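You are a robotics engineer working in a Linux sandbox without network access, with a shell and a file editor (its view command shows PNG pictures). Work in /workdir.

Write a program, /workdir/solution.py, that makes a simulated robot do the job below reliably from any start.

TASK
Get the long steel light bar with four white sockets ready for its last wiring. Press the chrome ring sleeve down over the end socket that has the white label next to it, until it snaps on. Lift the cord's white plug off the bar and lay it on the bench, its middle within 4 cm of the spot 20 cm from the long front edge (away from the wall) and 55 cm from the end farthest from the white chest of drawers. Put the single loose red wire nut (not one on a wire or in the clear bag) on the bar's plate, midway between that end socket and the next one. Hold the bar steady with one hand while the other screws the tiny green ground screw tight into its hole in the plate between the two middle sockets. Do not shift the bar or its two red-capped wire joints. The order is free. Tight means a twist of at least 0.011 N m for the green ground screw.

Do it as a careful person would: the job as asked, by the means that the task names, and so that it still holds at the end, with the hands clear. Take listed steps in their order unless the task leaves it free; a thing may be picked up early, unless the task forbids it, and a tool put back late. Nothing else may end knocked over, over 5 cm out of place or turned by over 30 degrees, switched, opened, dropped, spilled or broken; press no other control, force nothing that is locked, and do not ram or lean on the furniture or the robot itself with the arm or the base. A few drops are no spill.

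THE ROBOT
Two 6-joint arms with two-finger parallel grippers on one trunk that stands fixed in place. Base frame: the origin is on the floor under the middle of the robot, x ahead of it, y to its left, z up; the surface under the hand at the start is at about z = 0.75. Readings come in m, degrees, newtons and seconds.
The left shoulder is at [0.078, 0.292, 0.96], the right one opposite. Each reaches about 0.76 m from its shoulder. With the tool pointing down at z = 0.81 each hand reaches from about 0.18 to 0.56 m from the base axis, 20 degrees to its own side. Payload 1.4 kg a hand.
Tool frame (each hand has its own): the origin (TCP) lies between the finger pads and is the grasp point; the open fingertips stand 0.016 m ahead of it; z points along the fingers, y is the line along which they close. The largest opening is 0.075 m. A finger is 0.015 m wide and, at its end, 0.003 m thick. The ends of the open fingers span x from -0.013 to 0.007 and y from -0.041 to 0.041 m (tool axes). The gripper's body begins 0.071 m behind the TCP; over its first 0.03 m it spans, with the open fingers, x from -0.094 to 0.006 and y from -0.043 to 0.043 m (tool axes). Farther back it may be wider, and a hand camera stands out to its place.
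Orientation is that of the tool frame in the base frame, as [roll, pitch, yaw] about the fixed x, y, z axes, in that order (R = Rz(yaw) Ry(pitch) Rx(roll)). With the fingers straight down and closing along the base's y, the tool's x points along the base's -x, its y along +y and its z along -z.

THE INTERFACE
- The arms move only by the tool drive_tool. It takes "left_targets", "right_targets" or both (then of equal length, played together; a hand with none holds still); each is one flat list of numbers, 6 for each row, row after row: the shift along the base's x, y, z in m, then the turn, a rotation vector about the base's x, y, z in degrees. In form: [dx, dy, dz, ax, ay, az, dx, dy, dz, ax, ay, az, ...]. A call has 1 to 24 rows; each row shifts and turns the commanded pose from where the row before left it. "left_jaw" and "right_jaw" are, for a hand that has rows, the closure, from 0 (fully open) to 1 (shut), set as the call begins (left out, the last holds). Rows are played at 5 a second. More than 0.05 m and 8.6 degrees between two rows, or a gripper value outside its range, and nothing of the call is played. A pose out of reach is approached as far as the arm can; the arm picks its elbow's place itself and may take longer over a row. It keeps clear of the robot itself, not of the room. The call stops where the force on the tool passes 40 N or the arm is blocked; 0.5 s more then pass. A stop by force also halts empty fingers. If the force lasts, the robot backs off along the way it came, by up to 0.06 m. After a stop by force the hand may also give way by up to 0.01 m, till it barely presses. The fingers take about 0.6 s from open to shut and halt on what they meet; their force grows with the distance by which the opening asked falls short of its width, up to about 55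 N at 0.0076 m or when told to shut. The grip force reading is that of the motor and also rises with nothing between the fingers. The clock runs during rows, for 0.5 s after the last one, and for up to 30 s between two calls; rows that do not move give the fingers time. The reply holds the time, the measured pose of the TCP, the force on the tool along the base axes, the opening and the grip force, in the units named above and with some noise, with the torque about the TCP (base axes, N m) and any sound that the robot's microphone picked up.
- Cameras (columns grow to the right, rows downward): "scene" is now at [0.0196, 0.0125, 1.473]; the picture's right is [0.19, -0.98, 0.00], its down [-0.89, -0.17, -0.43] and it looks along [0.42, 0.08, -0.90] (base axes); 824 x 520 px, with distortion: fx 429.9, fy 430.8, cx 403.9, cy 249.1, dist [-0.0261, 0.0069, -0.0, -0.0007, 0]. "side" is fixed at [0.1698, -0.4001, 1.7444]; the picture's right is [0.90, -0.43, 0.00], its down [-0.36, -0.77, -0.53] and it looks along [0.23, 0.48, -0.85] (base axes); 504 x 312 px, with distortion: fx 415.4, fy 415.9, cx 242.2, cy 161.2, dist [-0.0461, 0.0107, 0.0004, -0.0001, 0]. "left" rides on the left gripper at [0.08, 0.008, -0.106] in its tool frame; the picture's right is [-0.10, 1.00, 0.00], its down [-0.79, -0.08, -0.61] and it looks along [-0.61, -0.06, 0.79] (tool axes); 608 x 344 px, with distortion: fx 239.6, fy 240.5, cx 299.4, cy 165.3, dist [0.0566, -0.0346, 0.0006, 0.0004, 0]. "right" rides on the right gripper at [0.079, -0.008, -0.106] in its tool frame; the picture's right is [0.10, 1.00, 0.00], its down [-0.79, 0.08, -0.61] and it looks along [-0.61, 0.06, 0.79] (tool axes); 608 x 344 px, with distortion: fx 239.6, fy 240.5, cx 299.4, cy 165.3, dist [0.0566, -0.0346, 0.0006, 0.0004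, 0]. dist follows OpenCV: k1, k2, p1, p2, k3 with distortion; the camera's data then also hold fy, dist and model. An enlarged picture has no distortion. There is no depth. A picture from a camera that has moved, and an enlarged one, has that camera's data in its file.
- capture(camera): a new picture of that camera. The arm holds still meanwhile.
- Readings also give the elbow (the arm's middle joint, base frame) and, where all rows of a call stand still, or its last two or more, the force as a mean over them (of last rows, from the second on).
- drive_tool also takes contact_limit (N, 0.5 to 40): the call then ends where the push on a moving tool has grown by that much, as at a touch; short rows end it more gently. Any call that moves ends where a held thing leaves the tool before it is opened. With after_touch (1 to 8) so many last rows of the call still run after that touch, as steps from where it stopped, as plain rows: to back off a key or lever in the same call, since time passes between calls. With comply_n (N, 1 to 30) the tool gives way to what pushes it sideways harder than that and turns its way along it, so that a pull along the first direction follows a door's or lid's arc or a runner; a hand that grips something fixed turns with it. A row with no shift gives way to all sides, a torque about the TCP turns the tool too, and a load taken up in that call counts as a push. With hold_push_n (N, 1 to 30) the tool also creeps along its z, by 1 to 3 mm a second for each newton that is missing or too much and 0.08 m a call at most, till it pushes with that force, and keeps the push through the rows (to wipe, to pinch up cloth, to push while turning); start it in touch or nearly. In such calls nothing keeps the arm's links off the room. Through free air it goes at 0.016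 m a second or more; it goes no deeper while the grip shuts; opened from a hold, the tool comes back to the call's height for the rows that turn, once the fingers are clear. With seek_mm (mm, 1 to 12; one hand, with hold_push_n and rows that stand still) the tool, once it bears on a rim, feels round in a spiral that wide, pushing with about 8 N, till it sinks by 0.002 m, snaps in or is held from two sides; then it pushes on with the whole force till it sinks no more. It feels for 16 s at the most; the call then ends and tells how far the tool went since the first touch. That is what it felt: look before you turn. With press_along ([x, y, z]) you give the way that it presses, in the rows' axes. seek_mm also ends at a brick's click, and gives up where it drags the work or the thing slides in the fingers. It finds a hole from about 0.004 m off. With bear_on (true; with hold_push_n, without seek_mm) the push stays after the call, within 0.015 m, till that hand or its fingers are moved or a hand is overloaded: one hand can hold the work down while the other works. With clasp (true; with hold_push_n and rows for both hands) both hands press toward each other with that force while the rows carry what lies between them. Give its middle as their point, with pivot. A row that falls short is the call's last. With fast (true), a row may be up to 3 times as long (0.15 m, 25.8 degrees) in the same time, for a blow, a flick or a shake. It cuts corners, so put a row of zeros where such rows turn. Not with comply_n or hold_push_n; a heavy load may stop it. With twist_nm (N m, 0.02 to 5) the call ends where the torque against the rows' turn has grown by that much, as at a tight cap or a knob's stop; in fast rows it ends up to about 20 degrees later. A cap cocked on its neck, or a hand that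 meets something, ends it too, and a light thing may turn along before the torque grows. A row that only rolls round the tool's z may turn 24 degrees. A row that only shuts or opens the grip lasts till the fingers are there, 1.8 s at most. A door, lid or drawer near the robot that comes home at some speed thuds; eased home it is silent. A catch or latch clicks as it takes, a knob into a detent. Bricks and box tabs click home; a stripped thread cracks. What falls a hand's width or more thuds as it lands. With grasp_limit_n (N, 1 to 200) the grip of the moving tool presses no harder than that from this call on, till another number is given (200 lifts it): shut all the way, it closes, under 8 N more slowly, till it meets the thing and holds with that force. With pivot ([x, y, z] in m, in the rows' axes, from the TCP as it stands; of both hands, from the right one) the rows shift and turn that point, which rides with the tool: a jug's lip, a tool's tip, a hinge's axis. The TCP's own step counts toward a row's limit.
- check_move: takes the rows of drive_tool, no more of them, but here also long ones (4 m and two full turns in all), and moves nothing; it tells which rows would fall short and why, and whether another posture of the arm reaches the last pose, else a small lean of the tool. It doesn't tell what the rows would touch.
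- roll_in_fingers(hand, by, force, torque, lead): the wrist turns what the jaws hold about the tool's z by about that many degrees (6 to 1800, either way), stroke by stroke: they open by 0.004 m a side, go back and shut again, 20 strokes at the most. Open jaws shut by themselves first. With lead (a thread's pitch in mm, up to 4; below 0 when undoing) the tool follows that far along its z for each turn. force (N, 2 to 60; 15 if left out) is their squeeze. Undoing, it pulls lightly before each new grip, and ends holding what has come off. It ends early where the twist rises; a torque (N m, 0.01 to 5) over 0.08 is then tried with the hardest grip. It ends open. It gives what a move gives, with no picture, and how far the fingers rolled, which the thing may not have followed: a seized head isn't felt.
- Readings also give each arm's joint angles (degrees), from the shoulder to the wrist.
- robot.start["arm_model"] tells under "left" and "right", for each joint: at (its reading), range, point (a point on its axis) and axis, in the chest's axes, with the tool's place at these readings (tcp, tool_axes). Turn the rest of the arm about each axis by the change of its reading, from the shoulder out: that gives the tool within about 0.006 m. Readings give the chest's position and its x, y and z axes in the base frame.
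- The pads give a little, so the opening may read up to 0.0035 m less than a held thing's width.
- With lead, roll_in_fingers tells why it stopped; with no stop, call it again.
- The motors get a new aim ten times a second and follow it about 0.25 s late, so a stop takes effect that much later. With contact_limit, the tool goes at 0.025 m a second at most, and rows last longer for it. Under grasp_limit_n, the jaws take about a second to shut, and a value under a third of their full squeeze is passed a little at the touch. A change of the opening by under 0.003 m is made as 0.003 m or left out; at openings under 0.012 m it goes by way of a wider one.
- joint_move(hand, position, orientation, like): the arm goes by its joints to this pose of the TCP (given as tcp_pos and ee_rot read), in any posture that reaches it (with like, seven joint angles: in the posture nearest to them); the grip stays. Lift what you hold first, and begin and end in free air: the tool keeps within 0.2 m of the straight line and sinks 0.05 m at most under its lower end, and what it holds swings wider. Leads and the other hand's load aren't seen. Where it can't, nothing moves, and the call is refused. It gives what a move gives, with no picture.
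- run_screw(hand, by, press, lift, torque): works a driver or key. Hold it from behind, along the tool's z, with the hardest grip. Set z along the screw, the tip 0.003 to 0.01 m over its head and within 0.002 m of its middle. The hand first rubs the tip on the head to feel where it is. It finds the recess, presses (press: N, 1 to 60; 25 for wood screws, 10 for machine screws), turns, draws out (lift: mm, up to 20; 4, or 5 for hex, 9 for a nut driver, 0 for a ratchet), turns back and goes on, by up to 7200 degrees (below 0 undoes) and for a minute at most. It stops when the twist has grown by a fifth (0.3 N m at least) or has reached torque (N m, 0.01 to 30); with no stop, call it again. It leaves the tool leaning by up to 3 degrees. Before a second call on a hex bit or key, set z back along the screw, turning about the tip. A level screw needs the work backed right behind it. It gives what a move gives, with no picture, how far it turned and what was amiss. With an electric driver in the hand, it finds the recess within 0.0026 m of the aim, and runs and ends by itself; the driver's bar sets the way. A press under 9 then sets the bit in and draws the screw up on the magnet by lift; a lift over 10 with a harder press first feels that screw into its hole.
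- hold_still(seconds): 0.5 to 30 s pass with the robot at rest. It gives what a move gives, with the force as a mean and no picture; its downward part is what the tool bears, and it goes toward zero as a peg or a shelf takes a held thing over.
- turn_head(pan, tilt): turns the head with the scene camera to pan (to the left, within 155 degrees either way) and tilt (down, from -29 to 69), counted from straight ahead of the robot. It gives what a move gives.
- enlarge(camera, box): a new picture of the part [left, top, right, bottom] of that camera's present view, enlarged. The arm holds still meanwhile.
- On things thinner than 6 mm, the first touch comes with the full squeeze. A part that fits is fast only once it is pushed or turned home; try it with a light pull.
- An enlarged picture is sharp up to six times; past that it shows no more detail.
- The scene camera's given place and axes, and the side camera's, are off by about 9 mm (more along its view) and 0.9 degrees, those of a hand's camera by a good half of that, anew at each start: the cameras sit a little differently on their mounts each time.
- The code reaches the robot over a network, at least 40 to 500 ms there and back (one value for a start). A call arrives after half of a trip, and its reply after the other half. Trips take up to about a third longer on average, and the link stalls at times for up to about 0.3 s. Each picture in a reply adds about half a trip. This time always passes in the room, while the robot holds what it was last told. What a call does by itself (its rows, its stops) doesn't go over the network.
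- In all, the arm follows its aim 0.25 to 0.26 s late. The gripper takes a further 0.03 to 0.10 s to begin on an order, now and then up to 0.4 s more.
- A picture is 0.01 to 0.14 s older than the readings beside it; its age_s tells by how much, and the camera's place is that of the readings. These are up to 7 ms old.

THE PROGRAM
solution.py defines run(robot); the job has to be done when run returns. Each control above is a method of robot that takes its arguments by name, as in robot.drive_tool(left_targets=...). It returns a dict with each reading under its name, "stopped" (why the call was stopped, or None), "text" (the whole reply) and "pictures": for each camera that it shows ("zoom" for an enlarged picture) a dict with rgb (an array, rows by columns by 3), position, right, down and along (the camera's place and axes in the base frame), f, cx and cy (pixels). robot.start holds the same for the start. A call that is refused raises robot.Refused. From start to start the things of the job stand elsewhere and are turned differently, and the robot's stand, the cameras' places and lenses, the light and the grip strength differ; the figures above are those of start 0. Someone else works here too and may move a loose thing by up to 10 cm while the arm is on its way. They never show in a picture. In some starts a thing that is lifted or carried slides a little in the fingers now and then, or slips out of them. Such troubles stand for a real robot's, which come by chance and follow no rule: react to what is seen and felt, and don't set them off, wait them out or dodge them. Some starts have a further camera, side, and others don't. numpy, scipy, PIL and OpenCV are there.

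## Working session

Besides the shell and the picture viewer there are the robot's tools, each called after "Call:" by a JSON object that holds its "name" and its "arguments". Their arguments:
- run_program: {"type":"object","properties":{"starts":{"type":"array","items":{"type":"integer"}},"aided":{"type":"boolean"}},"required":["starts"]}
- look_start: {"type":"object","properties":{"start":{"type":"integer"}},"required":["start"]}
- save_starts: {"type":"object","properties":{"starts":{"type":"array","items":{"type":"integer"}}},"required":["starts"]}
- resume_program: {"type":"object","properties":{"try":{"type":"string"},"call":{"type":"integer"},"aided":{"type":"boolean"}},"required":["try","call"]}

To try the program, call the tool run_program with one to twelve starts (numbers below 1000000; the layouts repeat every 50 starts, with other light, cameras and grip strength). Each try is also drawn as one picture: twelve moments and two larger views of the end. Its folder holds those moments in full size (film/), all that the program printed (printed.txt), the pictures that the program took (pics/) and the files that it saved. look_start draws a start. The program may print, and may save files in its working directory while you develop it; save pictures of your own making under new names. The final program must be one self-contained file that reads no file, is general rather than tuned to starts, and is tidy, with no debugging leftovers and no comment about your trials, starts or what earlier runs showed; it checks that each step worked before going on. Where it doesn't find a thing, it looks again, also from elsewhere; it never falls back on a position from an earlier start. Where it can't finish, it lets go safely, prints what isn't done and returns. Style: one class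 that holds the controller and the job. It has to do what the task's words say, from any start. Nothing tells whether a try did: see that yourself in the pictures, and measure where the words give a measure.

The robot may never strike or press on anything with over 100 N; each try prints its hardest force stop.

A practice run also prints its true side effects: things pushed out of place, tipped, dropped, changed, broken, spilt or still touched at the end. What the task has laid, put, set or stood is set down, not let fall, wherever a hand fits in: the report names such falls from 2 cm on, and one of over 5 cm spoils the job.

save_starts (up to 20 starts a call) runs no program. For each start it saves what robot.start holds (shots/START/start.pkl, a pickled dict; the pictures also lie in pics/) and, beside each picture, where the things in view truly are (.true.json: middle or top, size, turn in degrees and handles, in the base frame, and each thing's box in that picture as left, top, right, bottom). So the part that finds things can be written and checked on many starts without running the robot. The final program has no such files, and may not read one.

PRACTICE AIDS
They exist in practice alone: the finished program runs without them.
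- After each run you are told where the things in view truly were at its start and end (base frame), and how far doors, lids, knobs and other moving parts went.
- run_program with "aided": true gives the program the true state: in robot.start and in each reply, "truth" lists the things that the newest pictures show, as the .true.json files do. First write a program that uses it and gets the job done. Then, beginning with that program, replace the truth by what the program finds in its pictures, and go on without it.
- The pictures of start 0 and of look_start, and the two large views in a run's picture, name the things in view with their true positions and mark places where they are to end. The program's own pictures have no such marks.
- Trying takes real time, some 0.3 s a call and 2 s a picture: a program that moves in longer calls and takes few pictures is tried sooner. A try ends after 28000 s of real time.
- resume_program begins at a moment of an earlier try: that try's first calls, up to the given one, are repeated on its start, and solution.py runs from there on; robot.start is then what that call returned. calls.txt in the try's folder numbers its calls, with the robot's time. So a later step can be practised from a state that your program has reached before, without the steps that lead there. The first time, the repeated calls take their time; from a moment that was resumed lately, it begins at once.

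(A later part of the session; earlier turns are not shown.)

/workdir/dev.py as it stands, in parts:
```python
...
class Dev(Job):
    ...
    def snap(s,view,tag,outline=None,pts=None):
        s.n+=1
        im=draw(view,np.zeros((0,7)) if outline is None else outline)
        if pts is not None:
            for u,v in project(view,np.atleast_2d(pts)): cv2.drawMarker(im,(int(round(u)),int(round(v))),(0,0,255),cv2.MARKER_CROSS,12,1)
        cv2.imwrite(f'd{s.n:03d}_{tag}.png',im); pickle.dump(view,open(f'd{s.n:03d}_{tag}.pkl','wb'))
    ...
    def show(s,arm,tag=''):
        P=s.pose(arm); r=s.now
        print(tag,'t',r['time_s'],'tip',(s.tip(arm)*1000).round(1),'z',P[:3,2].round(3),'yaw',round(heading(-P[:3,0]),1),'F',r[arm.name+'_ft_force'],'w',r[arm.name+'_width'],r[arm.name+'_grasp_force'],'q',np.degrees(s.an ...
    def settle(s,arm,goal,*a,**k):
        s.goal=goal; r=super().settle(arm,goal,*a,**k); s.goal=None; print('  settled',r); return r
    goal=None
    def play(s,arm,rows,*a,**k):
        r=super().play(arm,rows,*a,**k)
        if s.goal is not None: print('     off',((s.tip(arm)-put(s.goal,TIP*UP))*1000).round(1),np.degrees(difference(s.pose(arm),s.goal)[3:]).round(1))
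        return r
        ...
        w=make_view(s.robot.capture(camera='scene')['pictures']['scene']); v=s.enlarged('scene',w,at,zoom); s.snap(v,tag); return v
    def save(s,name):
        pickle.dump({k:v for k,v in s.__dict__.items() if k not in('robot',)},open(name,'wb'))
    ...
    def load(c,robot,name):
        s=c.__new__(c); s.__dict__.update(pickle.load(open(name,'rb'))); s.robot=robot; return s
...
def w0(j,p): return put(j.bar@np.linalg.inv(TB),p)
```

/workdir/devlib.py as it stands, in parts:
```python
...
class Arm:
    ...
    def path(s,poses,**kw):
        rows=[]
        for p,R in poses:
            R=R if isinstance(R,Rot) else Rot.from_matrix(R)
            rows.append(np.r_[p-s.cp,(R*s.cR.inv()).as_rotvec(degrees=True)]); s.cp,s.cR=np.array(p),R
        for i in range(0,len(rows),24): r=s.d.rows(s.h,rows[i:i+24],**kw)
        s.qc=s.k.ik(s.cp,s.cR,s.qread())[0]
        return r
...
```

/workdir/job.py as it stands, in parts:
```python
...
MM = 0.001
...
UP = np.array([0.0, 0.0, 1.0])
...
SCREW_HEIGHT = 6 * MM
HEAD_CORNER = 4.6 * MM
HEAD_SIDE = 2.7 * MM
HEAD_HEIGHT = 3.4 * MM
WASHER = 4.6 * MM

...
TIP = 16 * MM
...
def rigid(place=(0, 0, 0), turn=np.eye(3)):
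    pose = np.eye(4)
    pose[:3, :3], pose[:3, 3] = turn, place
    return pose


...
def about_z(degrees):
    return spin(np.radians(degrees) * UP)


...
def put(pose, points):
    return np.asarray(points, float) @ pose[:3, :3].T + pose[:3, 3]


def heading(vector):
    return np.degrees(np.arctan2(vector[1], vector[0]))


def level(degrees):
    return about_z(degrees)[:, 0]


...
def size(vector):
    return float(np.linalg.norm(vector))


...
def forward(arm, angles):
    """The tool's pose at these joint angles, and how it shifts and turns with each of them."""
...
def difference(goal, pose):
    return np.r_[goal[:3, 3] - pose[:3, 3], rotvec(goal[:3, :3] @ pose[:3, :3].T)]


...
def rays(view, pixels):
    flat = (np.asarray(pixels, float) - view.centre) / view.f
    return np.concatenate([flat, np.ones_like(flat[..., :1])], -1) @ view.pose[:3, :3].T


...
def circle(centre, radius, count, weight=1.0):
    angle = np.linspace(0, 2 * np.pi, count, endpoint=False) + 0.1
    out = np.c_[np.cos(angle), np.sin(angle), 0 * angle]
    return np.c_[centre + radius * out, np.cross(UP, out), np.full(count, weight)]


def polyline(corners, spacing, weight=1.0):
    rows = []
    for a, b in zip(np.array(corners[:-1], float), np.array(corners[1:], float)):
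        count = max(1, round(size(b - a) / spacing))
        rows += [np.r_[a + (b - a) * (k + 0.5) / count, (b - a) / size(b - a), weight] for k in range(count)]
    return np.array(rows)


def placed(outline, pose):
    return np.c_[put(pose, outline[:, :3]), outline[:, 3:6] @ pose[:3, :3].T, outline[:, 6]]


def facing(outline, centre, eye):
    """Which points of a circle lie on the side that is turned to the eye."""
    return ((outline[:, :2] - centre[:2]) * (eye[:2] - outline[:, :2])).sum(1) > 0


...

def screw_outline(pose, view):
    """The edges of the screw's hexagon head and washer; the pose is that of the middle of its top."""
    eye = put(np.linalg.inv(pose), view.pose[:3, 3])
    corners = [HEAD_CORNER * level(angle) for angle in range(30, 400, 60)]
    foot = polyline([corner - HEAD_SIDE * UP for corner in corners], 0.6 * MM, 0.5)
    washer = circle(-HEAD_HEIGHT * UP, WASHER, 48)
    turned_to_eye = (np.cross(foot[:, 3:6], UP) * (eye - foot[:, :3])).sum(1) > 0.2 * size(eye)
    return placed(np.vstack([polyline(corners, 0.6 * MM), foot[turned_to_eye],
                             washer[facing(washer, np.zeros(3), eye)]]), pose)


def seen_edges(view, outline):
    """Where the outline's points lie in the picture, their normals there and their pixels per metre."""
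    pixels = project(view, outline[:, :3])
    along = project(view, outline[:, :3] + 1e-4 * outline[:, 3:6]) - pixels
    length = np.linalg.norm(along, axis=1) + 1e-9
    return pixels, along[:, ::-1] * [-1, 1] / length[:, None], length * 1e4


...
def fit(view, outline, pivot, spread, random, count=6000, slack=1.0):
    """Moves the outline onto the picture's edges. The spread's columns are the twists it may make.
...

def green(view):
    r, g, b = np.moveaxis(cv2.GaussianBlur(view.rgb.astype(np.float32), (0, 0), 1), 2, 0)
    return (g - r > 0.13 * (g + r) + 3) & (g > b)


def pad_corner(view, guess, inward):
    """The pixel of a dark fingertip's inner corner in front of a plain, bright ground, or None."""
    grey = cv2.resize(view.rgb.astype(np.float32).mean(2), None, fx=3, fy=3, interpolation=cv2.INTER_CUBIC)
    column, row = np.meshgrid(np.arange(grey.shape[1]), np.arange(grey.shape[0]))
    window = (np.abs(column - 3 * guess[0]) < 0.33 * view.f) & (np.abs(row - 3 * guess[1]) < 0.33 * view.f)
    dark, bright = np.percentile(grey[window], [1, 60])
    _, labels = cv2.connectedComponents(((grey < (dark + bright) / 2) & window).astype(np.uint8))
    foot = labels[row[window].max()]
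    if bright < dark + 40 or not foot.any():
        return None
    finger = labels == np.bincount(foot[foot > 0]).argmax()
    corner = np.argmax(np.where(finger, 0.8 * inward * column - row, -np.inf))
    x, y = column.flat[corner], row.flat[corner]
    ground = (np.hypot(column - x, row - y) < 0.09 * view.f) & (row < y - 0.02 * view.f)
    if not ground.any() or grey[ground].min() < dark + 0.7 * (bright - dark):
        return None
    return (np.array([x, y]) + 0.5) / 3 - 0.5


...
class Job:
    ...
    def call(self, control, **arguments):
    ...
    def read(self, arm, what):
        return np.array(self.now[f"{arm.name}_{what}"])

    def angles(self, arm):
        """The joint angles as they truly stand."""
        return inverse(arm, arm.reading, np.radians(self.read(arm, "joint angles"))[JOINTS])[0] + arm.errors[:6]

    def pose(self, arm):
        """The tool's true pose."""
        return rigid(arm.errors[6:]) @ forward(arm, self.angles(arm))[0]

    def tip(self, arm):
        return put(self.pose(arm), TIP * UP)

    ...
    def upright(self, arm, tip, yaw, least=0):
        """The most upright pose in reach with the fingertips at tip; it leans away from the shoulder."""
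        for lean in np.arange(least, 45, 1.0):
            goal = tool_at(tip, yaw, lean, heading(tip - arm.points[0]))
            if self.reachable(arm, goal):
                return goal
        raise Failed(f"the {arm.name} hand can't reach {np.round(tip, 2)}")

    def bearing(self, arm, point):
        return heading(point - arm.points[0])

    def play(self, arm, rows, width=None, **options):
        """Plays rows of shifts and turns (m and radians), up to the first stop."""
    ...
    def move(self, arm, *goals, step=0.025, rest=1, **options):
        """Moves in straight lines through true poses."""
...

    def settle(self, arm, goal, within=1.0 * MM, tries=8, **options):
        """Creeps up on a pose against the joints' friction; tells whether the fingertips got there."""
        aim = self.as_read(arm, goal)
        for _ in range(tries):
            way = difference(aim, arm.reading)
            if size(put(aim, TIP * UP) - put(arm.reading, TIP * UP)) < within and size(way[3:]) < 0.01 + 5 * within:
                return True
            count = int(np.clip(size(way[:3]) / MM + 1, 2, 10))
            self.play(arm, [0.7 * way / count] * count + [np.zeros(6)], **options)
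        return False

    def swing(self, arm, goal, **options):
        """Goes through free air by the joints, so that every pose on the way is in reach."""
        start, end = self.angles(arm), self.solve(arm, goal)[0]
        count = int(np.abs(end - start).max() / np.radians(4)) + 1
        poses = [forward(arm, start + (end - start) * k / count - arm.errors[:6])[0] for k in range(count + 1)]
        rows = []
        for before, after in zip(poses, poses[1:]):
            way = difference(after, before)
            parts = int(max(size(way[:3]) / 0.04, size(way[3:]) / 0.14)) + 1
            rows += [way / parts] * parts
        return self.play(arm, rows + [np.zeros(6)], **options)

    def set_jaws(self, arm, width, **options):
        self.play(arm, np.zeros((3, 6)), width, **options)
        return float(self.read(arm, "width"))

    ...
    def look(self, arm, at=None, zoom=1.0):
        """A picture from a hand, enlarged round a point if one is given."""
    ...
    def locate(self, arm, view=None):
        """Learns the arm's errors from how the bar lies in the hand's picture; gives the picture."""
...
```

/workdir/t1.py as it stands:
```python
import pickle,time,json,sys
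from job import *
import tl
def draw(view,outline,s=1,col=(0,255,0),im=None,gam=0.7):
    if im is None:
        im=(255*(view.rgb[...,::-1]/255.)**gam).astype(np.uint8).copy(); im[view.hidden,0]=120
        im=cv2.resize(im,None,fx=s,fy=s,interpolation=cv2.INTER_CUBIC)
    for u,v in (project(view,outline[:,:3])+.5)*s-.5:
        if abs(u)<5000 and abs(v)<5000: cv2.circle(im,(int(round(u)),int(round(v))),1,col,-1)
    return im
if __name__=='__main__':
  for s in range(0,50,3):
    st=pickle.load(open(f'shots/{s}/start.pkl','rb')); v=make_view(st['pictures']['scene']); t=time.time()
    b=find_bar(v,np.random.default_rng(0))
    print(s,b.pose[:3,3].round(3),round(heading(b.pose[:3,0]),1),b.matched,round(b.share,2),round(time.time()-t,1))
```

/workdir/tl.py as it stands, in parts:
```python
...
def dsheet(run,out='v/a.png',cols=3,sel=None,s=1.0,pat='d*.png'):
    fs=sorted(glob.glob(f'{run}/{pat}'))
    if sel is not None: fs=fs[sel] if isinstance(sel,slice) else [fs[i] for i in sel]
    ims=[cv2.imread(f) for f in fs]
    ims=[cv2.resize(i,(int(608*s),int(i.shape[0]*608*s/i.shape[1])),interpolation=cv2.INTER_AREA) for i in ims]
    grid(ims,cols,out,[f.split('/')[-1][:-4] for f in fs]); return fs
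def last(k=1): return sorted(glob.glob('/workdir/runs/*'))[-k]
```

View /workdir/v/a.png

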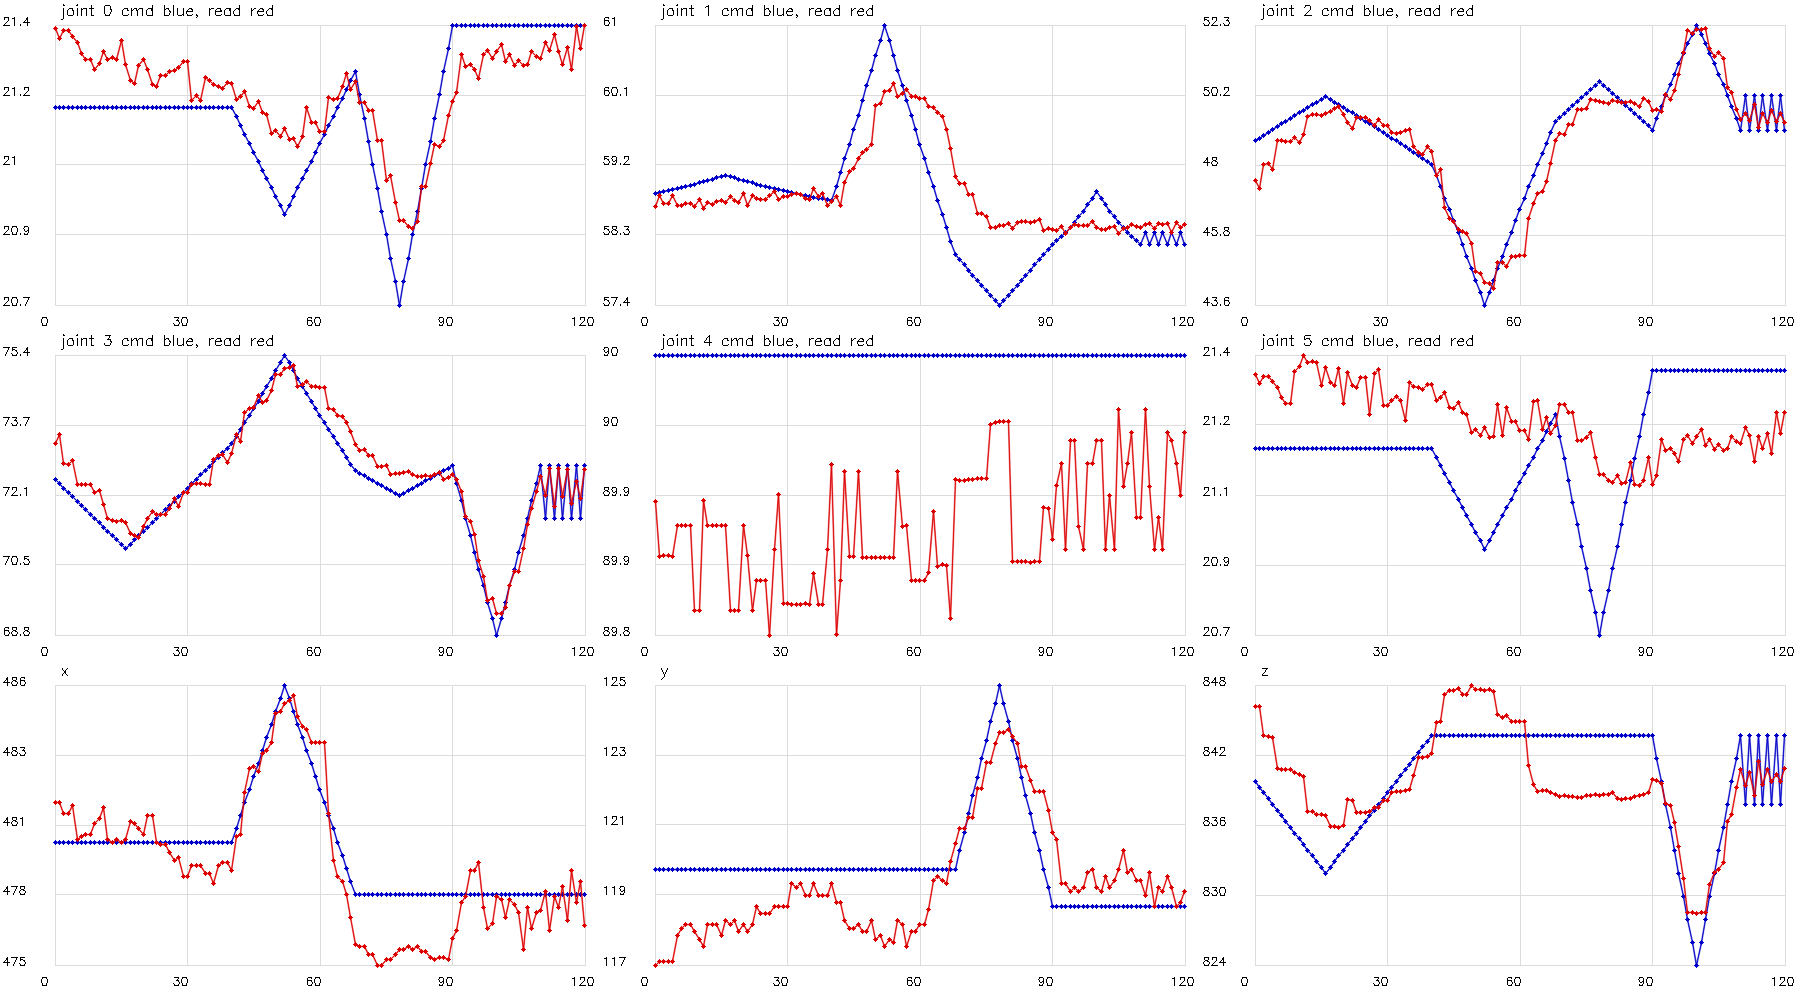

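```bash
cd /workdir; python3 - <<'EOF'
s=open('job.py').read()
a=s.index("def screw_outline("); b=s.index("def seen_edges(")
s=s[:a]+'''def screw_outline(pose, view):
    """The edges of the screw's hexagon head and washer; the pose is that of the middle of its top."""
    eye = put(np.linalg.inv(pose), view.pose[:3, 3])
    corners = [4.456 * MM * level(angle) for angle in range(30, 400, 60)]
    foot = polyline([corner - 2.52 * MM * UP for corner in corners], 0.6 * MM, 0.5)
    washer = np.vstack([circle(-depth * MM * UP, 4.55 * MM, 40, 0.7) for depth in (2.52, 3.25)])
    turned_to_eye = (np.cross(foot[:, 3:6], UP) * (eye - foot[:, :3])).sum(1) > 0.2 * size(eye)
    return placed(np.vstack([polyline(corners, 0.6 * MM), foot[turned_to_eye],
                             washer[facing(washer, np.zeros(3), eye)]]), pose)


'''+s[b:]
s=s.replace("""HEAD_CORNER = 4.6 * MM
HEAD_SIDE = 2.7 * MM
HEAD_HEIGHT = 3.4 * MM
WASHER = 4.6 * MM""","")
open('job.py','w').write(s)
EOF
cat > solution.py <<'EOF'
import sys
sys.path.insert(0,'/workdir')
from dev import *
from scipy.optimize import nnls, lsq_linear
def run(robot):
    j=Dev.load(robot,'/workdir/runs/013_start0/state.pkl'); L=j.left; R=j.right
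    s=w0(j,[0.555,0.22,0.75]); yaw=j.bearing(L,s)+90
    j.swing(L,j.upright(L,s+[-.02,0,0.07],yaw,15),width=0.02)
    rng=np.random.default_rng(1); log=[]
    for trial in range(24):
        var=trial%3
        tgt=s+[0,0,0.016]+rng.normal(size=3)*.002; goal=j.upright(L,tgt,yaw)
        j.move(L,j.upright(L,tgt+[0,0,0.022],yaw)); q0=j.angles(L)
        j.move(L,rigid([0,0,.008])@goal,step=0.003); way=np.sign(j.angles(L)-q0)
        hist=[]
        for it in range(12):
            P=j.pose(L); tip=j.tip(L); e=tgt-tip; hist.append((e*1000).round(1))
            if abs(e[2])<.0008 and size(e[:2])<.001: break
            rot=difference(goal,P)[3:]; J=forward(L,j.angles(L))[1]; Jt=J.copy(); Jt[:3]+=np.cross(J[3:].T,tip-P[:3,3]).T
            if var==0:
                step=np.r_[0.6*e,0,0,0]; n=3
            elif var==1:
                W=np.array([1,1,1,.06,.06,.03])
                A=np.vstack([Jt*W[:,None],0.03*np.eye(6)]); b=np.r_[np.r_[e,rot]*W,np.zeros(6)]
                dq=nnls(A*way,b)[0]*way
                if size(Jt[:3]@dq-e)>.0012:
                    dq=np.linalg.lstsq(A,b,rcond=None)[0]; rev=dq*way<-np.radians(.08); way=np.where(rev,-way,way)
                    dq=dq+rev*way*np.radians([.15,.7,.7,.4,.1,.1])/0.6
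                step=J@dq*0.6; n=3
            else:
                # lateral by joint 1 only, reach and height by elbow and wrist pitch; shoulder only when far off
                W=np.array([1,1,1,.04,.04,.03]); A=np.vstack([Jt*W[:,None],np.diag([.01,.3,.01,.01,.3,.3])]); b=np.r_[np.r_[e,rot]*W,np.zeros(6)]
                step=J@np.linalg.lstsq(A,b,rcond=None)[0]*0.6; n=3
            j.play(L,[step/n]*n+[np.zeros(6)])
        print(var,len(hist),'rot',np.degrees(difference(goal,j.pose(L))[3:]).round(1),' '.join('(%.1f %.1f %.1f)'%tuple(h) for h in hist))
EOF
```

```text
(no output)
```

Call:
{"name": "resume_program", "arguments": {"try": "runs/013_start0", "call": 13}}

```text
start 0: the program ran to its end; ended at 363 s after 207 calls; force stops 0; side effects: none; picture: runs/014_start0/film.png
truly, at the start (base frame, m): fourth lampholder middle [0.529, -0.147, 0.767], turned to 0.0 degrees (shut -2.0, open 2.0); extension cord plug middle [0.506, -0.038, 0.76], turned -121.0 degrees; bench top top [0.46, -0.11, 0.75], turned -90.0 degrees; spare wire nut middle [0.312, -0.083, 0.762], turned -38.0 degrees; light bar last gap top [0.514, -0.076, 0.752], turned -84.0 degrees; vanity light bar middle [0.507, 0.069, 0.76], turned -84.0 degrees; wire nut middle [0.428, 0.068, 0.757], turned -127.0 degrees; black wire splice middle [0.437, 0.062, 0.757], turned -127.0 degrees; wire nut middle [0.418, 0.044, 0.757], turned -152.0 degrees; white wire splice middle [0.423, 0.035, 0.757], turned -152.0 degrees; second lampholder middle [0.499, 0.142, 0.767], turned to 0.0 degrees (shut -2.0, open 2.0); white lead middle [0.494, 0.016, 0.78]; black lead middle [0.501, 0.012, 0.784]; live cord tail middle [0.447, 0.001, 0.753]; plug-in lampholder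 middle [0.49, -0.645, 0.803], turned -90.0 degrees; neutral cord tail middle [0.431, -0.015, 0.753]
truly, at the end (base frame, m): fourth lampholder middle [0.529, -0.147, 0.767], turned to 0.0 degrees (shut -2.0, open 2.0); extension cord plug middle [0.506, -0.038, 0.76], turned -121.0 degrees; bench top top [0.46, -0.11, 0.75], turned -90.0 degrees; spare wire nut middle [0.312, -0.083, 0.762], turned -38.0 degrees; light bar last gap top [0.514, -0.076, 0.752], turned -84.0 degrees; vanity light bar middle [0.507, 0.069, 0.76], turned -84.0 degrees; second lampholder middle [0.499, 0.142, 0.767], turned to 0.0 degrees (shut -2.0, open 2.0); first lampholder middle [0.485, 0.286, 0.767], turned to 0.0 degrees (shut -2.0, open 2.0); globe bulb middle [0.509, 0.391, 0.791], turned 88.0 degrees; hardware bag middle [0.74, 0.281, 0.758]; wire nut middle [0.428, 0.068, 0.757], turned -127.0 degrees; spare wire nut middle [0.759, 0.224, 0.756], turned 106.0 degrees; bulb blister pack middle [0.509, 0.421, 0.771], turned -2.0 degrees; blister pack lid middle [0.509, 0.421, 0.812], turned -2.0 degrees; spare wire nut middle [0.766, 0.239, 0.756], turned 75.0 degrees; white lead middle [0.494, 0.016, 0.78]
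truly, parts that move: fourth lampholder turns from -2 (shut) to 2 (open) degrees: 0 at the start, 0 to 0 on the way, 0 at the end; second lampholder turns from -2 (shut) to 2 (open) degrees: 0 at the start, 0 to 0 on the way, 0 at the end; reset button slides from 0 (shut) to 3 (open) mm: -0 at the start, -0 to -0 on the way, -0 at the end; test button slides from 0 (shut) to 3 (open) mm: -0 at the start, -0 to -0 on the way, -0 at the end; power block switch turns from -12 (shut) to 12 (open) degrees: -12 at the start, -12 to -12 on the way, -12 at the end; first lampholder turns from -2 (shut) to 2 (open) degrees: 0 at the start, 0 to 0 on the way, 0 at the end; third lampholder turns from -2 (shut) to 2 (open) degrees: 0 at the start, 0 to 0 on the way, 0 at the end
) (-1.2 0.5 -3.4) (1.3 0.1 0.2) (0.5 0.0 -0.5)
1 11 rot [ 0.1 -0.3  0.2] (-1.0 -1.3 -11.9) (1.1 -0.0 -5.7) (0.7 -0.0 -3.6) (1.1 -0.5 1.2) (0.7 0.1 1.3) (-0.2 0.5 2.2) (-0.2 0.7 2.1) (0.1 0.8 1.9) (0.2 0.2 0.9) (0.3 0.3 0.9) (0.4 0.6 0.4)
2 4 rot [ 0.2  1.  -0.3] (2.0 0.4 -10.6) (1.4 0.9 -7.3) (1.8 0.5 -0.7) (0.2 0.5 -0.1)
0 5 rot [-0.1  0.7 -0.2] (-1.1 0.1 -12.7) (-0.3 0.1 -5.2) (0.1 -0.0 -1.8) (-0.2 0.4 -1.4) (-0.3 -0.4 0.6)
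1 12 rot [ 0.1  0.1 -0.2] (-0.1 -0.2 -10.5) (-0.6 0.5 -5.9) (-1.1 0.4 -2.9) (-0.5 0.4 1.3) (1.1 -0.2 3.1) (0.3 0.6 2.8) (0.4 0.1 2.7) (2.0 0.2 1.9) (1.7 0.0 3.3) (1.6 -0.1 3.6) (2.1 -0.3 3.4) (0.5 -0.4 -0.5)
2 6 rot [0.2 0.7 0.1] (-3.7 1.2 -15.9) (-4.0 1.1 -10.9) (2.2 -0.5 1.0) (2.3 -0.4 0.6) (-3.0 -0.4 -4.9) (-0.9 0.2 0.5)
0 12 rot [-0.1  0.5 -0.3] (-1.0 0.4 -13.4) (-3.3 -0.2 -9.8) (-0.4 -0.4 -1.3) (1.3 -0.2 1.6) (2.0 -0.6 2.1) (-2.7 -0.2 -5.2) (-1.2 -0.1 -1.6) (0.7 -0.0 1.8) (0.6 -0.1 1.1) (0.5 -0.1 1.0) (0.7 0.3 0.8) (0.6 -0.1 0.7)
1 9 rot [ 0.3 -0.7  0.7] (-5.7 0.3 -22.6) (-2.4 -0.1 -7.8) (-1.8 -0.2 -2.2) (-0.1 -0.4 -1.1) (-0.2 0.0 -1.2) (-0.5 0.1 -1.2) (0.9 0.2 1.6) (1.0 0.4 1.6) (-0.5 -0.2 -0.0)
2 4 rot [-0.   0.3  0.1] (-1.3 0.1 -10.6) (-2.2 0.0 -6.7) (-0.4 -0.2 -2.2) (0.4 -0.1 -0.6)
0 10 rot [ 0.   0.9 -0.1] (-4.2 1.0 -16.4) (0.8 -0.1 -2.5) (-0.5 -0.2 -3.4) (-1.4 -0.2 -3.4) (-2.5 -0.2 -1.7) (1.9 -0.5 3.6) (1.9 -0.6 3.5) (-1.0 -0.1 -1.1) (-1.1 -0.3 -1.1) (-0.8 -0.1 -0.6)
1 3 rot [-0.1 -0.4  0. ] (-5.6 0.7 -21.3) (-2.9 -1.3 -8.6) (-0.3 -0.3 -0.6)
2 6 rot [0.1 0.7 0. ] (-2.1 0.2 -12.1) (-1.0 0.1 -7.2) (1.6 0.2 -0.6) (1.6 -0.5 -0.6) (-2.6 -0.1 -2.4) (-0.1 0.1 0.7)
0 12 rot [ 0.1  0.1 -0.3] (1.1 -0.6 -11.3) (0.3 -0.1 -4.2) (0.4 -0.2 -1.6) (-1.4 0.3 0.1) (-1.3 0.4 0.2) (1.1 0.5 2.2) (1.1 0.4 2.3) (1.7 0.3 1.7) (1.1 -0.1 0.8) (0.2 -0.3 -1.0) (0.0 -0.5 -1.0) (-1.2 -0.1 -2.2)
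1 5 rot [ 0.1  0.3 -0.4] (2.1 -0.1 -10.2) (-1.9 0.3 -8.2) (-1.4 0.3 -2.8) (1.0 -0.3 1.1) (0.5 -0.7 0.3)
2 3 rot [ 0.1  0.4 -0.2] (-5.3 1.1 -17.4) (-1.6 0.8 -6.3) (0.7 0.0 -0.6)
0 9 rot [0.1 0.8 0.2] (-1.3 0.3 -12.5) (-1.0 0.2 -7.7) (-0.4 -0.2 -3.2) (-0.3 0.1 -3.2) (-1.2 -0.1 -2.1) (-1.1 0.1 -0.1) (1.4 -0.3 2.2) (0.4 0.3 1.3) (-0.2 -0.4 -0.4)
1 5 rot [ 0.1  0.  -0.1] (2.1 -0.5 -6.3) (1.7 -0.4 -2.2) (0.6 -0.0 -1.0) (-0.3 -0.2 -0.9) (-0.7 -0.3 -0.8)
2 12 rot [ 0.1  0.7 -0.1] (-2.9 0.4 -11.5) (-1.9 0.3 -7.2) (-1.3 0.1 -3.9) (-0.2 -0.0 -1.7) (-0.9 -0.0 -1.1) (1.6 -0.1 2.1) (-1.2 -0.0 -1.9) (-0.8 0.1 -0.9) (-0.8 0.1 -1.0) (4.2 -0.8 3.9) (-2.4 -0.4 -3.9) (-0.2 0.1 -0.5)
```

```bash
cd /workdir; sort -s -k1,1 $(ls -d runs/* | tail -1)/printed.txt | cut -c1-260
```

```text
0 5 rot [ 0.2 -0.1 -0.2] (-2.7 -0.0 -13.4) (0.8 -0.4 -2.0) (1.1 -0.1 -0.4) (1.0 -0.3 0.9) (0.5 -0.3 0.4)
0 6 rot [0.2 0.7 0.1] (-5.4 0.5 -20.4) (-1.6 1.3 -5.5) (-1.8 -0.1 -3.1) (0.3 -0.2 0.8) (0.3 0.0 0.8) (0.5 0.1 0.6)
0 5 rot [0.2 0.6 0.2] (-2.0 -0.4 -15.2) (-2.0 -0.7 -8.7) (-1.2 0.5 -3.4) (1.3 0.1 0.2) (0.5 0.0 -0.5)
0 5 rot [-0.1  0.7 -0.2] (-1.1 0.1 -12.7) (-0.3 0.1 -5.2) (0.1 -0.0 -1.8) (-0.2 0.4 -1.4) (-0.3 -0.4 0.6)
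0 12 rot [-0.1  0.5 -0.3] (-1.0 0.4 -13.4) (-3.3 -0.2 -9.8) (-0.4 -0.4 -1.3) (1.3 -0.2 1.6) (2.0 -0.6 2.1) (-2.7 -0.2 -5.2) (-1.2 -0.1 -1.6) (0.7 -0.0 1.8) (0.6 -0.1 1.1) (0.5 -0.1 1.0) (0.7 0.3 0.8) (0.6 -0.1 0.7)
0 10 rot [ 0.   0.9 -0.1] (-4.2 1.0 -16.4) (0.8 -0.1 -2.5) (-0.5 -0.2 -3.4) (-1.4 -0.2 -3.4) (-2.5 -0.2 -1.7) (1.9 -0.5 3.6) (1.9 -0.6 3.5) (-1.0 -0.1 -1.1) (-1.1 -0.3 -1.1) (-0.8 -0.1 -0.6)
0 12 rot [ 0.1  0.1 -0.3] (1.1 -0.6 -11.3) (0.3 -0.1 -4.2) (0.4 -0.2 -1.6) (-1.4 0.3 0.1) (-1.3 0.4 0.2) (1.1 0.5 2.2) (1.1 0.4 2.3) (1.7 0.3 1.7) (1.1 -0.1 0.8) (0.2 -0.3 -1.0) (0.0 -0.5 -1.0) (-1.2 -0.1 -2.2)
0 9 rot [0.1 0.8 0.2] (-1.3 0.3 -12.5) (-1.0 0.2 -7.7) (-0.4 -0.2 -3.2) (-0.3 0.1 -3.2) (-1.2 -0.1 -2.1) (-1.1 0.1 -0.1) (1.4 -0.3 2.2) (0.4 0.3 1.3) (-0.2 -0.4 -0.4)
1 7 rot [-0.1 -0.2 -0.1] (-0.8 -0.6 -10.8) (0.5 -0.8 -5.3) (-0.1 -0.3 -5.1) (0.1 0.0 -1.4) (0.2 -0.1 -1.0) (0.2 -0.1 -1.0) (-0.2 -0.2 -0.7)
1 12 rot [ 0.1 -0.8 -0.1] (-0.8 -0.0 -16.4) (-4.4 -0.6 -14.7) (-1.2 0.2 -6.0) (-1.9 0.2 -3.0) (-1.5 -0.0 -1.1) (0.2 -0.2 1.1) (0.1 -1.0 0.6) (0.5 0.4 0.9) (0.5 0.1 0.9) (-1.5 -0.2 0.8) (1.7 0.4 4.2) (2.2 -0.4 3.6)
1 11 rot [ 0.1 -0.3  0.2] (-1.0 -1.3 -11.9) (1.1 -0.0 -5.7) (0.7 -0.0 -3.6) (1.1 -0.5 1.2) (0.7 0.1 1.3) (-0.2 0.5 2.2) (-0.2 0.7 2.1) (0.1 0.8 1.9) (0.2 0.2 0.9) (0.3 0.3 0.9) (0.4 0.6 0.4)
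1 12 rot [ 0.1  0.1 -0.2] (-0.1 -0.2 -10.5) (-0.6 0.5 -5.9) (-1.1 0.4 -2.9) (-0.5 0.4 1.3) (1.1 -0.2 3.1) (0.3 0.6 2.8) (0.4 0.1 2.7) (2.0 0.2 1.9) (1.7 0.0 3.3) (1.6 -0.1 3.6) (2.1 -0.3 3.4) (0.5 -0.4 -0.5)
1 9 rot [ 0.3 -0.7  0.7] (-5.7 0.3 -22.6) (-2.4 -0.1 -7.8) (-1.8 -0.2 -2.2) (-0.1 -0.4 -1.1) (-0.2 0.0 -1.2) (-0.5 0.1 -1.2) (0.9 0.2 1.6) (1.0 0.4 1.6) (-0.5 -0.2 -0.0)
1 3 rot [-0.1 -0.4  0. ] (-5.6 0.7 -21.3) (-2.9 -1.3 -8.6) (-0.3 -0.3 -0.6)
1 5 rot [ 0.1  0.3 -0.4] (2.1 -0.1 -10.2) (-1.9 0.3 -8.2) (-1.4 0.3 -2.8) (1.0 -0.3 1.1) (0.5 -0.7 0.3)
1 5 rot [ 0.1  0.  -0.1] (2.1 -0.5 -6.3) (1.7 -0.4 -2.2) (0.6 -0.0 -1.0) (-0.3 -0.2 -0.9) (-0.7 -0.3 -0.8)
2 12 rot [ 0.2  0.3 -0.1] (-0.8 0.4 -9.0) (0.6 -0.5 -4.1) (-0.1 -0.3 -4.1) (-0.1 -0.2 -2.0) (-0.0 0.5 1.6) (-0.1 0.5 1.4) (0.1 0.5 1.3) (-0.1 0.3 -1.8) (-0.3 0.1 -1.8) (-0.3 0.3 -1.7) (-1.1 0.2 -1.4) (0.3 -0.7 0.7)
2 5 rot [ 0.2  0.5 -0.2] (-1.4 0.4 -13.0) (0.2 0.4 -5.1) (0.4 0.9 -3.0) (1.5 -0.6 -0.6) (0.5 0.4 -0.5)
2 4 rot [ 0.2  1.  -0.3] (2.0 0.4 -10.6) (1.4 0.9 -7.3) (1.8 0.5 -0.7) (0.2 0.5 -0.1)
2 6 rot [0.2 0.7 0.1] (-3.7 1.2 -15.9) (-4.0 1.1 -10.9) (2.2 -0.5 1.0) (2.3 -0.4 0.6) (-3.0 -0.4 -4.9) (-0.9 0.2 0.5)
2 4 rot [-0.   0.3  0.1] (-1.3 0.1 -10.6) (-2.2 0.0 -6.7) (-0.4 -0.2 -2.2) (0.4 -0.1 -0.6)
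2 6 rot [0.1 0.7 0. ] (-2.1 0.2 -12.1) (-1.0 0.1 -7.2) (1.6 0.2 -0.6) (1.6 -0.5 -0.6) (-2.6 -0.1 -2.4) (-0.1 0.1 0.7)
2 3 rot [ 0.1  0.4 -0.2] (-5.3 1.1 -17.4) (-1.6 0.8 -6.3) (0.7 0.0 -0.6)
2 12 rot [ 0.1  0.7 -0.1] (-2.9 0.4 -11.5) (-1.9 0.3 -7.2) (-1.3 0.1 -3.9) (-0.2 -0.0 -1.7) (-0.9 -0.0 -1.1) (1.6 -0.1 2.1) (-1.2 -0.0 -1.9) (-0.8 0.1 -0.9) (-0.8 0.1 -1.0) (4.2 -0.8 3.9) (-2.4 -0.4 -3.9) (-0.2 0.1 -0.5)
```

```bash
cd /workdir; python3 - <<'EOF'
s=open('job.py').read()
a=s.index("    def settle("); b=s.index("    def swing(")
s=s[:a]+'''    def settle(self, arm, goal, aside=1.0 * MM, height=1.0 * MM, tries=14, **options):
        """Creeps up on a pose against the joints' friction; tells whether the fingertips got there."""
        for left in range(tries, -1, -1):
            miss, turn = put(goal, TIP * UP) - self.tip(arm), difference(goal, self.pose(arm))[3:]
            turn = turn * (size(turn) > np.radians(1.5))
            if size(miss[:2]) < aside and abs(miss[2]) < height and not turn.any():
                return True
            if left:
                count = int(np.clip(size(miss) / (2 * MM), 3, 10))
                self.play(arm, [0.6 * np.r_[miss, turn] / count] * count + [np.zeros(6)], **options)
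        return False

'''+s[b:]
a=s.index("def green("); b=s.index("def pad_corner(")
s=s[:a]+'''def green(view):
    r, g, b = np.moveaxis(cv2.GaussianBlur(view.rgb.astype(np.float32), (0, 0), 1 + view.f / 1000), 2, 0)
    lead = (g - r) / (g + r + 10)
    return (lead - np.median(lead) > 0.06) & (g > b) & (g > r)


'''+s[b:]
s+='''
    # ------------------------------------------------------------ the ground screw

    def measure_screw(self, arm, guess, turn=np.eye(3), doubt=2 * MM):
        """The pose of the top of the screw's head from a close picture, or None."""
        view = self.look(arm, guess, 8)
        marks = np.argwhere(green(view))[:, ::-1]
        if len(marks) < 30:
            return None
        ray = rays(view, np.median(marks, 0))
        guess = view.pose[:3, 3] + ray / size(ray) * size(guess - view.pose[:3, 3])
        best = None
        for yaw in (0, 20, 40):
            pose = rigid(guess, turn @ about_z(yaw))
            spread = np.diag([doubt, doubt, doubt, 0.01, 0.01, 0.2])
            result = fit(view, screw_outline(pose, view), guess, spread, self.random, 4000, 1.3)
            if best is None or result.matched > best.matched:
                best, best.pose = result, result.motion @ pose
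        self.debug(view, "screw", screw_outline(best.pose, view), best)
        return best.pose if best.share > 0.5 and best.matched > 25 else None

    def debug(self, *a):
        pass
'''
open('job.py','w').write(s)
s=open('dev.py').read()
s=s.replace("    def save(s,name)",'''    def debug(s,view,tag,outline=None,r=None):
        s.snap(view,tag,outline)
        if r is not None: print(f'  {tag}#{s.n}',r.matched,round(r.share,2),(r.pose[:3,3]*1000).round(1),round(heading(r.pose[:3,0]),1))
    def save(s,name)''')
s=s.replace("""r=super().settle(arm,goal,*a,**k); s.goal=None; print('  settled',r); return r""","""s.hist=[]; r=super().settle(arm,goal,*a,**k); s.goal=None; print('  settled',r,len(s.hist),' '.join(s.hist[-4:])); return r""")
s=s.replace("""print('     off',((s.tip(arm)-put(s.goal,TIP*UP))*1000).round(1),np.degrees(difference(s.pose(arm),s.goal)[3:]).round(1))""","""s.hist.append('(%.1f %.1f %.1f)'%tuple((s.tip(arm)-put(s.goal,TIP*UP))*1000))""")
s+='''
def tscrew(j,name='green'):
    r=j.robot.capture(camera='left')
    return [(t['centre'],t.get('yaw'),t.get('tilt')) for t in r.get('truth',[]) if name in t['name']]
'''
open('dev.py','w').write(s)
EOF
cat > solution.py <<'EOF'
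import sys
sys.path.insert(0,'/workdir')
from dev import *
def run(robot):
    j=Dev.load(robot,'/workdir/runs/013_start0/state.pkl'); L=j.left; R=j.right
    s=w0(j,[0.57,0.22,0.756]); yaw=j.bearing(L,s)+90
    j.swing(L,j.upright(L,s+[-.02,0,0.06],yaw,15),width=0.018); j.locate(L)
    j.move(L,j.upright(L,s+[0,0,0.016],yaw),step=0.01); j.locate(L)
    j.settle(L,j.upright(L,s+[0,0,0.005],yaw),2*MM,2*MM)
    for k in range(3):
        P=j.measure_screw(L,s); s=P[:3,3]; want=s-3.2*MM*UP
        print('rel',(j.tip(L)-want)*1000)
        if k and abs((j.tip(L)-want)[2])<.001: break
        j.settle(L,j.upright(L,want,yaw),1*MM,.7*MM)
    j.show(L); j.locate(L); j.show(L)
    print(j.set_jaws(L,0,grasp_limit_n=30)); j.show(L); print(j.now['text'][:600])
    P=j.measure_screw(L,s); print('in hand',put(np.linalg.inv(j.pose(L)),P[:3,3])*1000); print(tscrew(j))
    j.move(L,rigid([0,0,.02])@j.pose(L),step=0.004); j.show(L)
    P=j.measure_screw(L,j.tip(L)+3*MM*UP); print('in hand',put(np.linalg.inv(j.pose(L)),P[:3,3])*1000); print(tscrew(j))
    j.call('hold_still',seconds=0.5); j.save('state.pkl')
EOF
```

```text
(no output)
```

Call:
{"name": "resume_program", "arguments": {"try": "runs/013_start0", "call": 13, "aided": true}}

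```text
start 0: the program crashed; ended at 65 s after 20 calls; force stops 0; side effects: none; picture: runs/015_start0/film.png
truly, at the start (base frame, m): fourth lampholder middle [0.529, -0.147, 0.767], turned to 0.0 degrees (shut -2.0, open 2.0); extension cord plug middle [0.506, -0.038, 0.76], turned -121.0 degrees; bench top top [0.46, -0.11, 0.75], turned -90.0 degrees; spare wire nut middle [0.312, -0.083, 0.762], turned -38.0 degrees; light bar last gap top [0.514, -0.076, 0.752], turned -84.0 degrees; vanity light bar middle [0.507, 0.069, 0.76], turned -84.0 degrees; wire nut middle [0.428, 0.068, 0.757], turned -127.0 degrees; black wire splice middle [0.437, 0.062, 0.757], turned -127.0 degrees; wire nut middle [0.418, 0.044, 0.757], turned -152.0 degrees; white wire splice middle [0.423, 0.035, 0.757], turned -152.0 degrees; second lampholder middle [0.499, 0.142, 0.767], turned to 0.0 degrees (shut -2.0, open 2.0); white lead middle [0.494, 0.016, 0.78]; black lead middle [0.501, 0.012, 0.784]; live cord tail middle [0.447, 0.001, 0.753]; plug-in lampholder middle [0.49, -0.645, 0.803], turned -90.0 degrees; neutral cord tail middle [0.431, -0.015, 0.753]
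truly, at the end (base frame, m): fourth lampholder middle [0.529, -0.147, 0.767], turned to 0.0 degrees (shut -2.0, open 2.0); extension cord plug middle [0.506, -0.038, 0.76], turned -121.0 degrees; bench top top [0.46, -0.11, 0.75], turned -90.0 degrees; spare wire nut middle [0.312, -0.083, 0.762], turned -38.0 degrees; light bar last gap top [0.514, -0.076, 0.752], turned -84.0 degrees; vanity light bar middle [0.507, 0.069, 0.76], turned -84.0 degrees; green ground screw middle [0.57, 0.22, 0.753], turned -90.0 degrees; second lampholder middle [0.499, 0.142, 0.767], turned to 0.0 degrees (shut -2.0, open 2.0); first lampholder middle [0.485, 0.286, 0.767], turned to 0.0 degrees (shut -2.0, open 2.0); hardware bag middle [0.74, 0.281, 0.758]; globe bulb middle [0.509, 0.391, 0.791], turned 88.0 degrees; spare wire nut middle [0.759, 0.224, 0.756], turned 106.0 degrees; mounting screw middle [0.762, 0.211, 0.753], turned 179.0 degrees; spare wire nut middle [0.766, 0.239, 0.756], turned 75.0 degrees; bulb blister pack middle [0.509, 0.421, 0.771], turned -2.0 degrees; wire nut middle [0.428, 0.068, 0.757], turned -127.0 degrees
truly, parts that move: fourth lampholder turns from -2 (shut) to 2 (open) degrees: 0 at the start, 0 to 0 on the way, 0 at the end; second lampholder turns from -2 (shut) to 2 (open) degrees: 0 at the start, 0 to 0 on the way, 0 at the end; first lampholder turns from -2 (shut) to 2 (open) degrees: 0 at the start, 0 to 0 on the way, 0 at the end; third lampholder turns from -2 (shut) to 2 (open) degrees: 0 at the start, 0 to 0 on the way, 0 at the end
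  locate#3 left True 92 0.63 tw [-0.6  1.4 -1.9] [ 0.21 -0.21 -0.03] err [-0.8 -0.6 -0.2 -0.3  0.4 -2.7] [ 4.1  4.6 -2.4] 2.0
  locate#4 left True 95 0.67 tw [-1.8  0.9  0.5] [ 0.05  0.49 -0.04] err [-0.8 -0.5 -0.5 -0.7  0.4 -2.7] [ 3.6  3.5 -2.6] 1.1
  settled True 4 (-3.8 2.2 -3.6) (1.0 1.9 4.6) (1.7 0.6 3.8) (-0.2 0.8 -0.6)
  screw#5 82 0.87 [581.6 232.6 756.9] 30.8
rel [-1.3837  1.065   6.0916]
  settled True 10 (0.5 1.0 -0.6) (0.5 1.0 -0.6) (0.3 0.9 -0.7) (0.2 0.8 -0.6)
  screw#6 37 0.39 [580.7 230.1 755.6] 28.8
Traceback (most recent call last):
  File "solution.py", line 11, in run
    P=j.measure_screw(L,s); s=P[:3,3]; want=s-3.2*MM*UP
                              ~^^^^^^
TypeError: 'NoneType' object is not subscriptable
```

```bash
cd /workdir; python3 -c "
from tl import *
dsheet(last(),cols=3)"; grep -n hold_still $(ls -d runs/* | tail -1)/calls.txt; head -12 $(ls -d runs/* | tail -1)/printed.txt
```

```text
13:13 32.3 s hold_still
  locate#3 left True 92 0.63 tw [-0.6  1.4 -1.9] [ 0.21 -0.21 -0.03] err [-0.8 -0.6 -0.2 -0.3  0.4 -2.7] [ 4.1  4.6 -2.4] 2.0
  locate#4 left True 95 0.67 tw [-1.8  0.9  0.5] [ 0.05  0.49 -0.04] err [-0.8 -0.5 -0.5 -0.7  0.4 -2.7] [ 3.6  3.5 -2.6] 1.1
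  settled True 4 (-3.8 2.2 -3.6) (1.0 1.9 4.6) (1.7 0.6 3.8) (-0.2 0.8 -0.6)
  screw#5 82 0.87 [581.6 232.6 756.9] 30.8
rel [-1.3837  1.065   6.0916]
  settled True 10 (0.5 1.0 -0.6) (0.5 1.0 -0.6) (0.3 0.9 -0.7) (0.2 0.8 -0.6)
  screw#6 37 0.39 [580.7 230.1 755.6] 28.8
Traceback (most recent call last):
```

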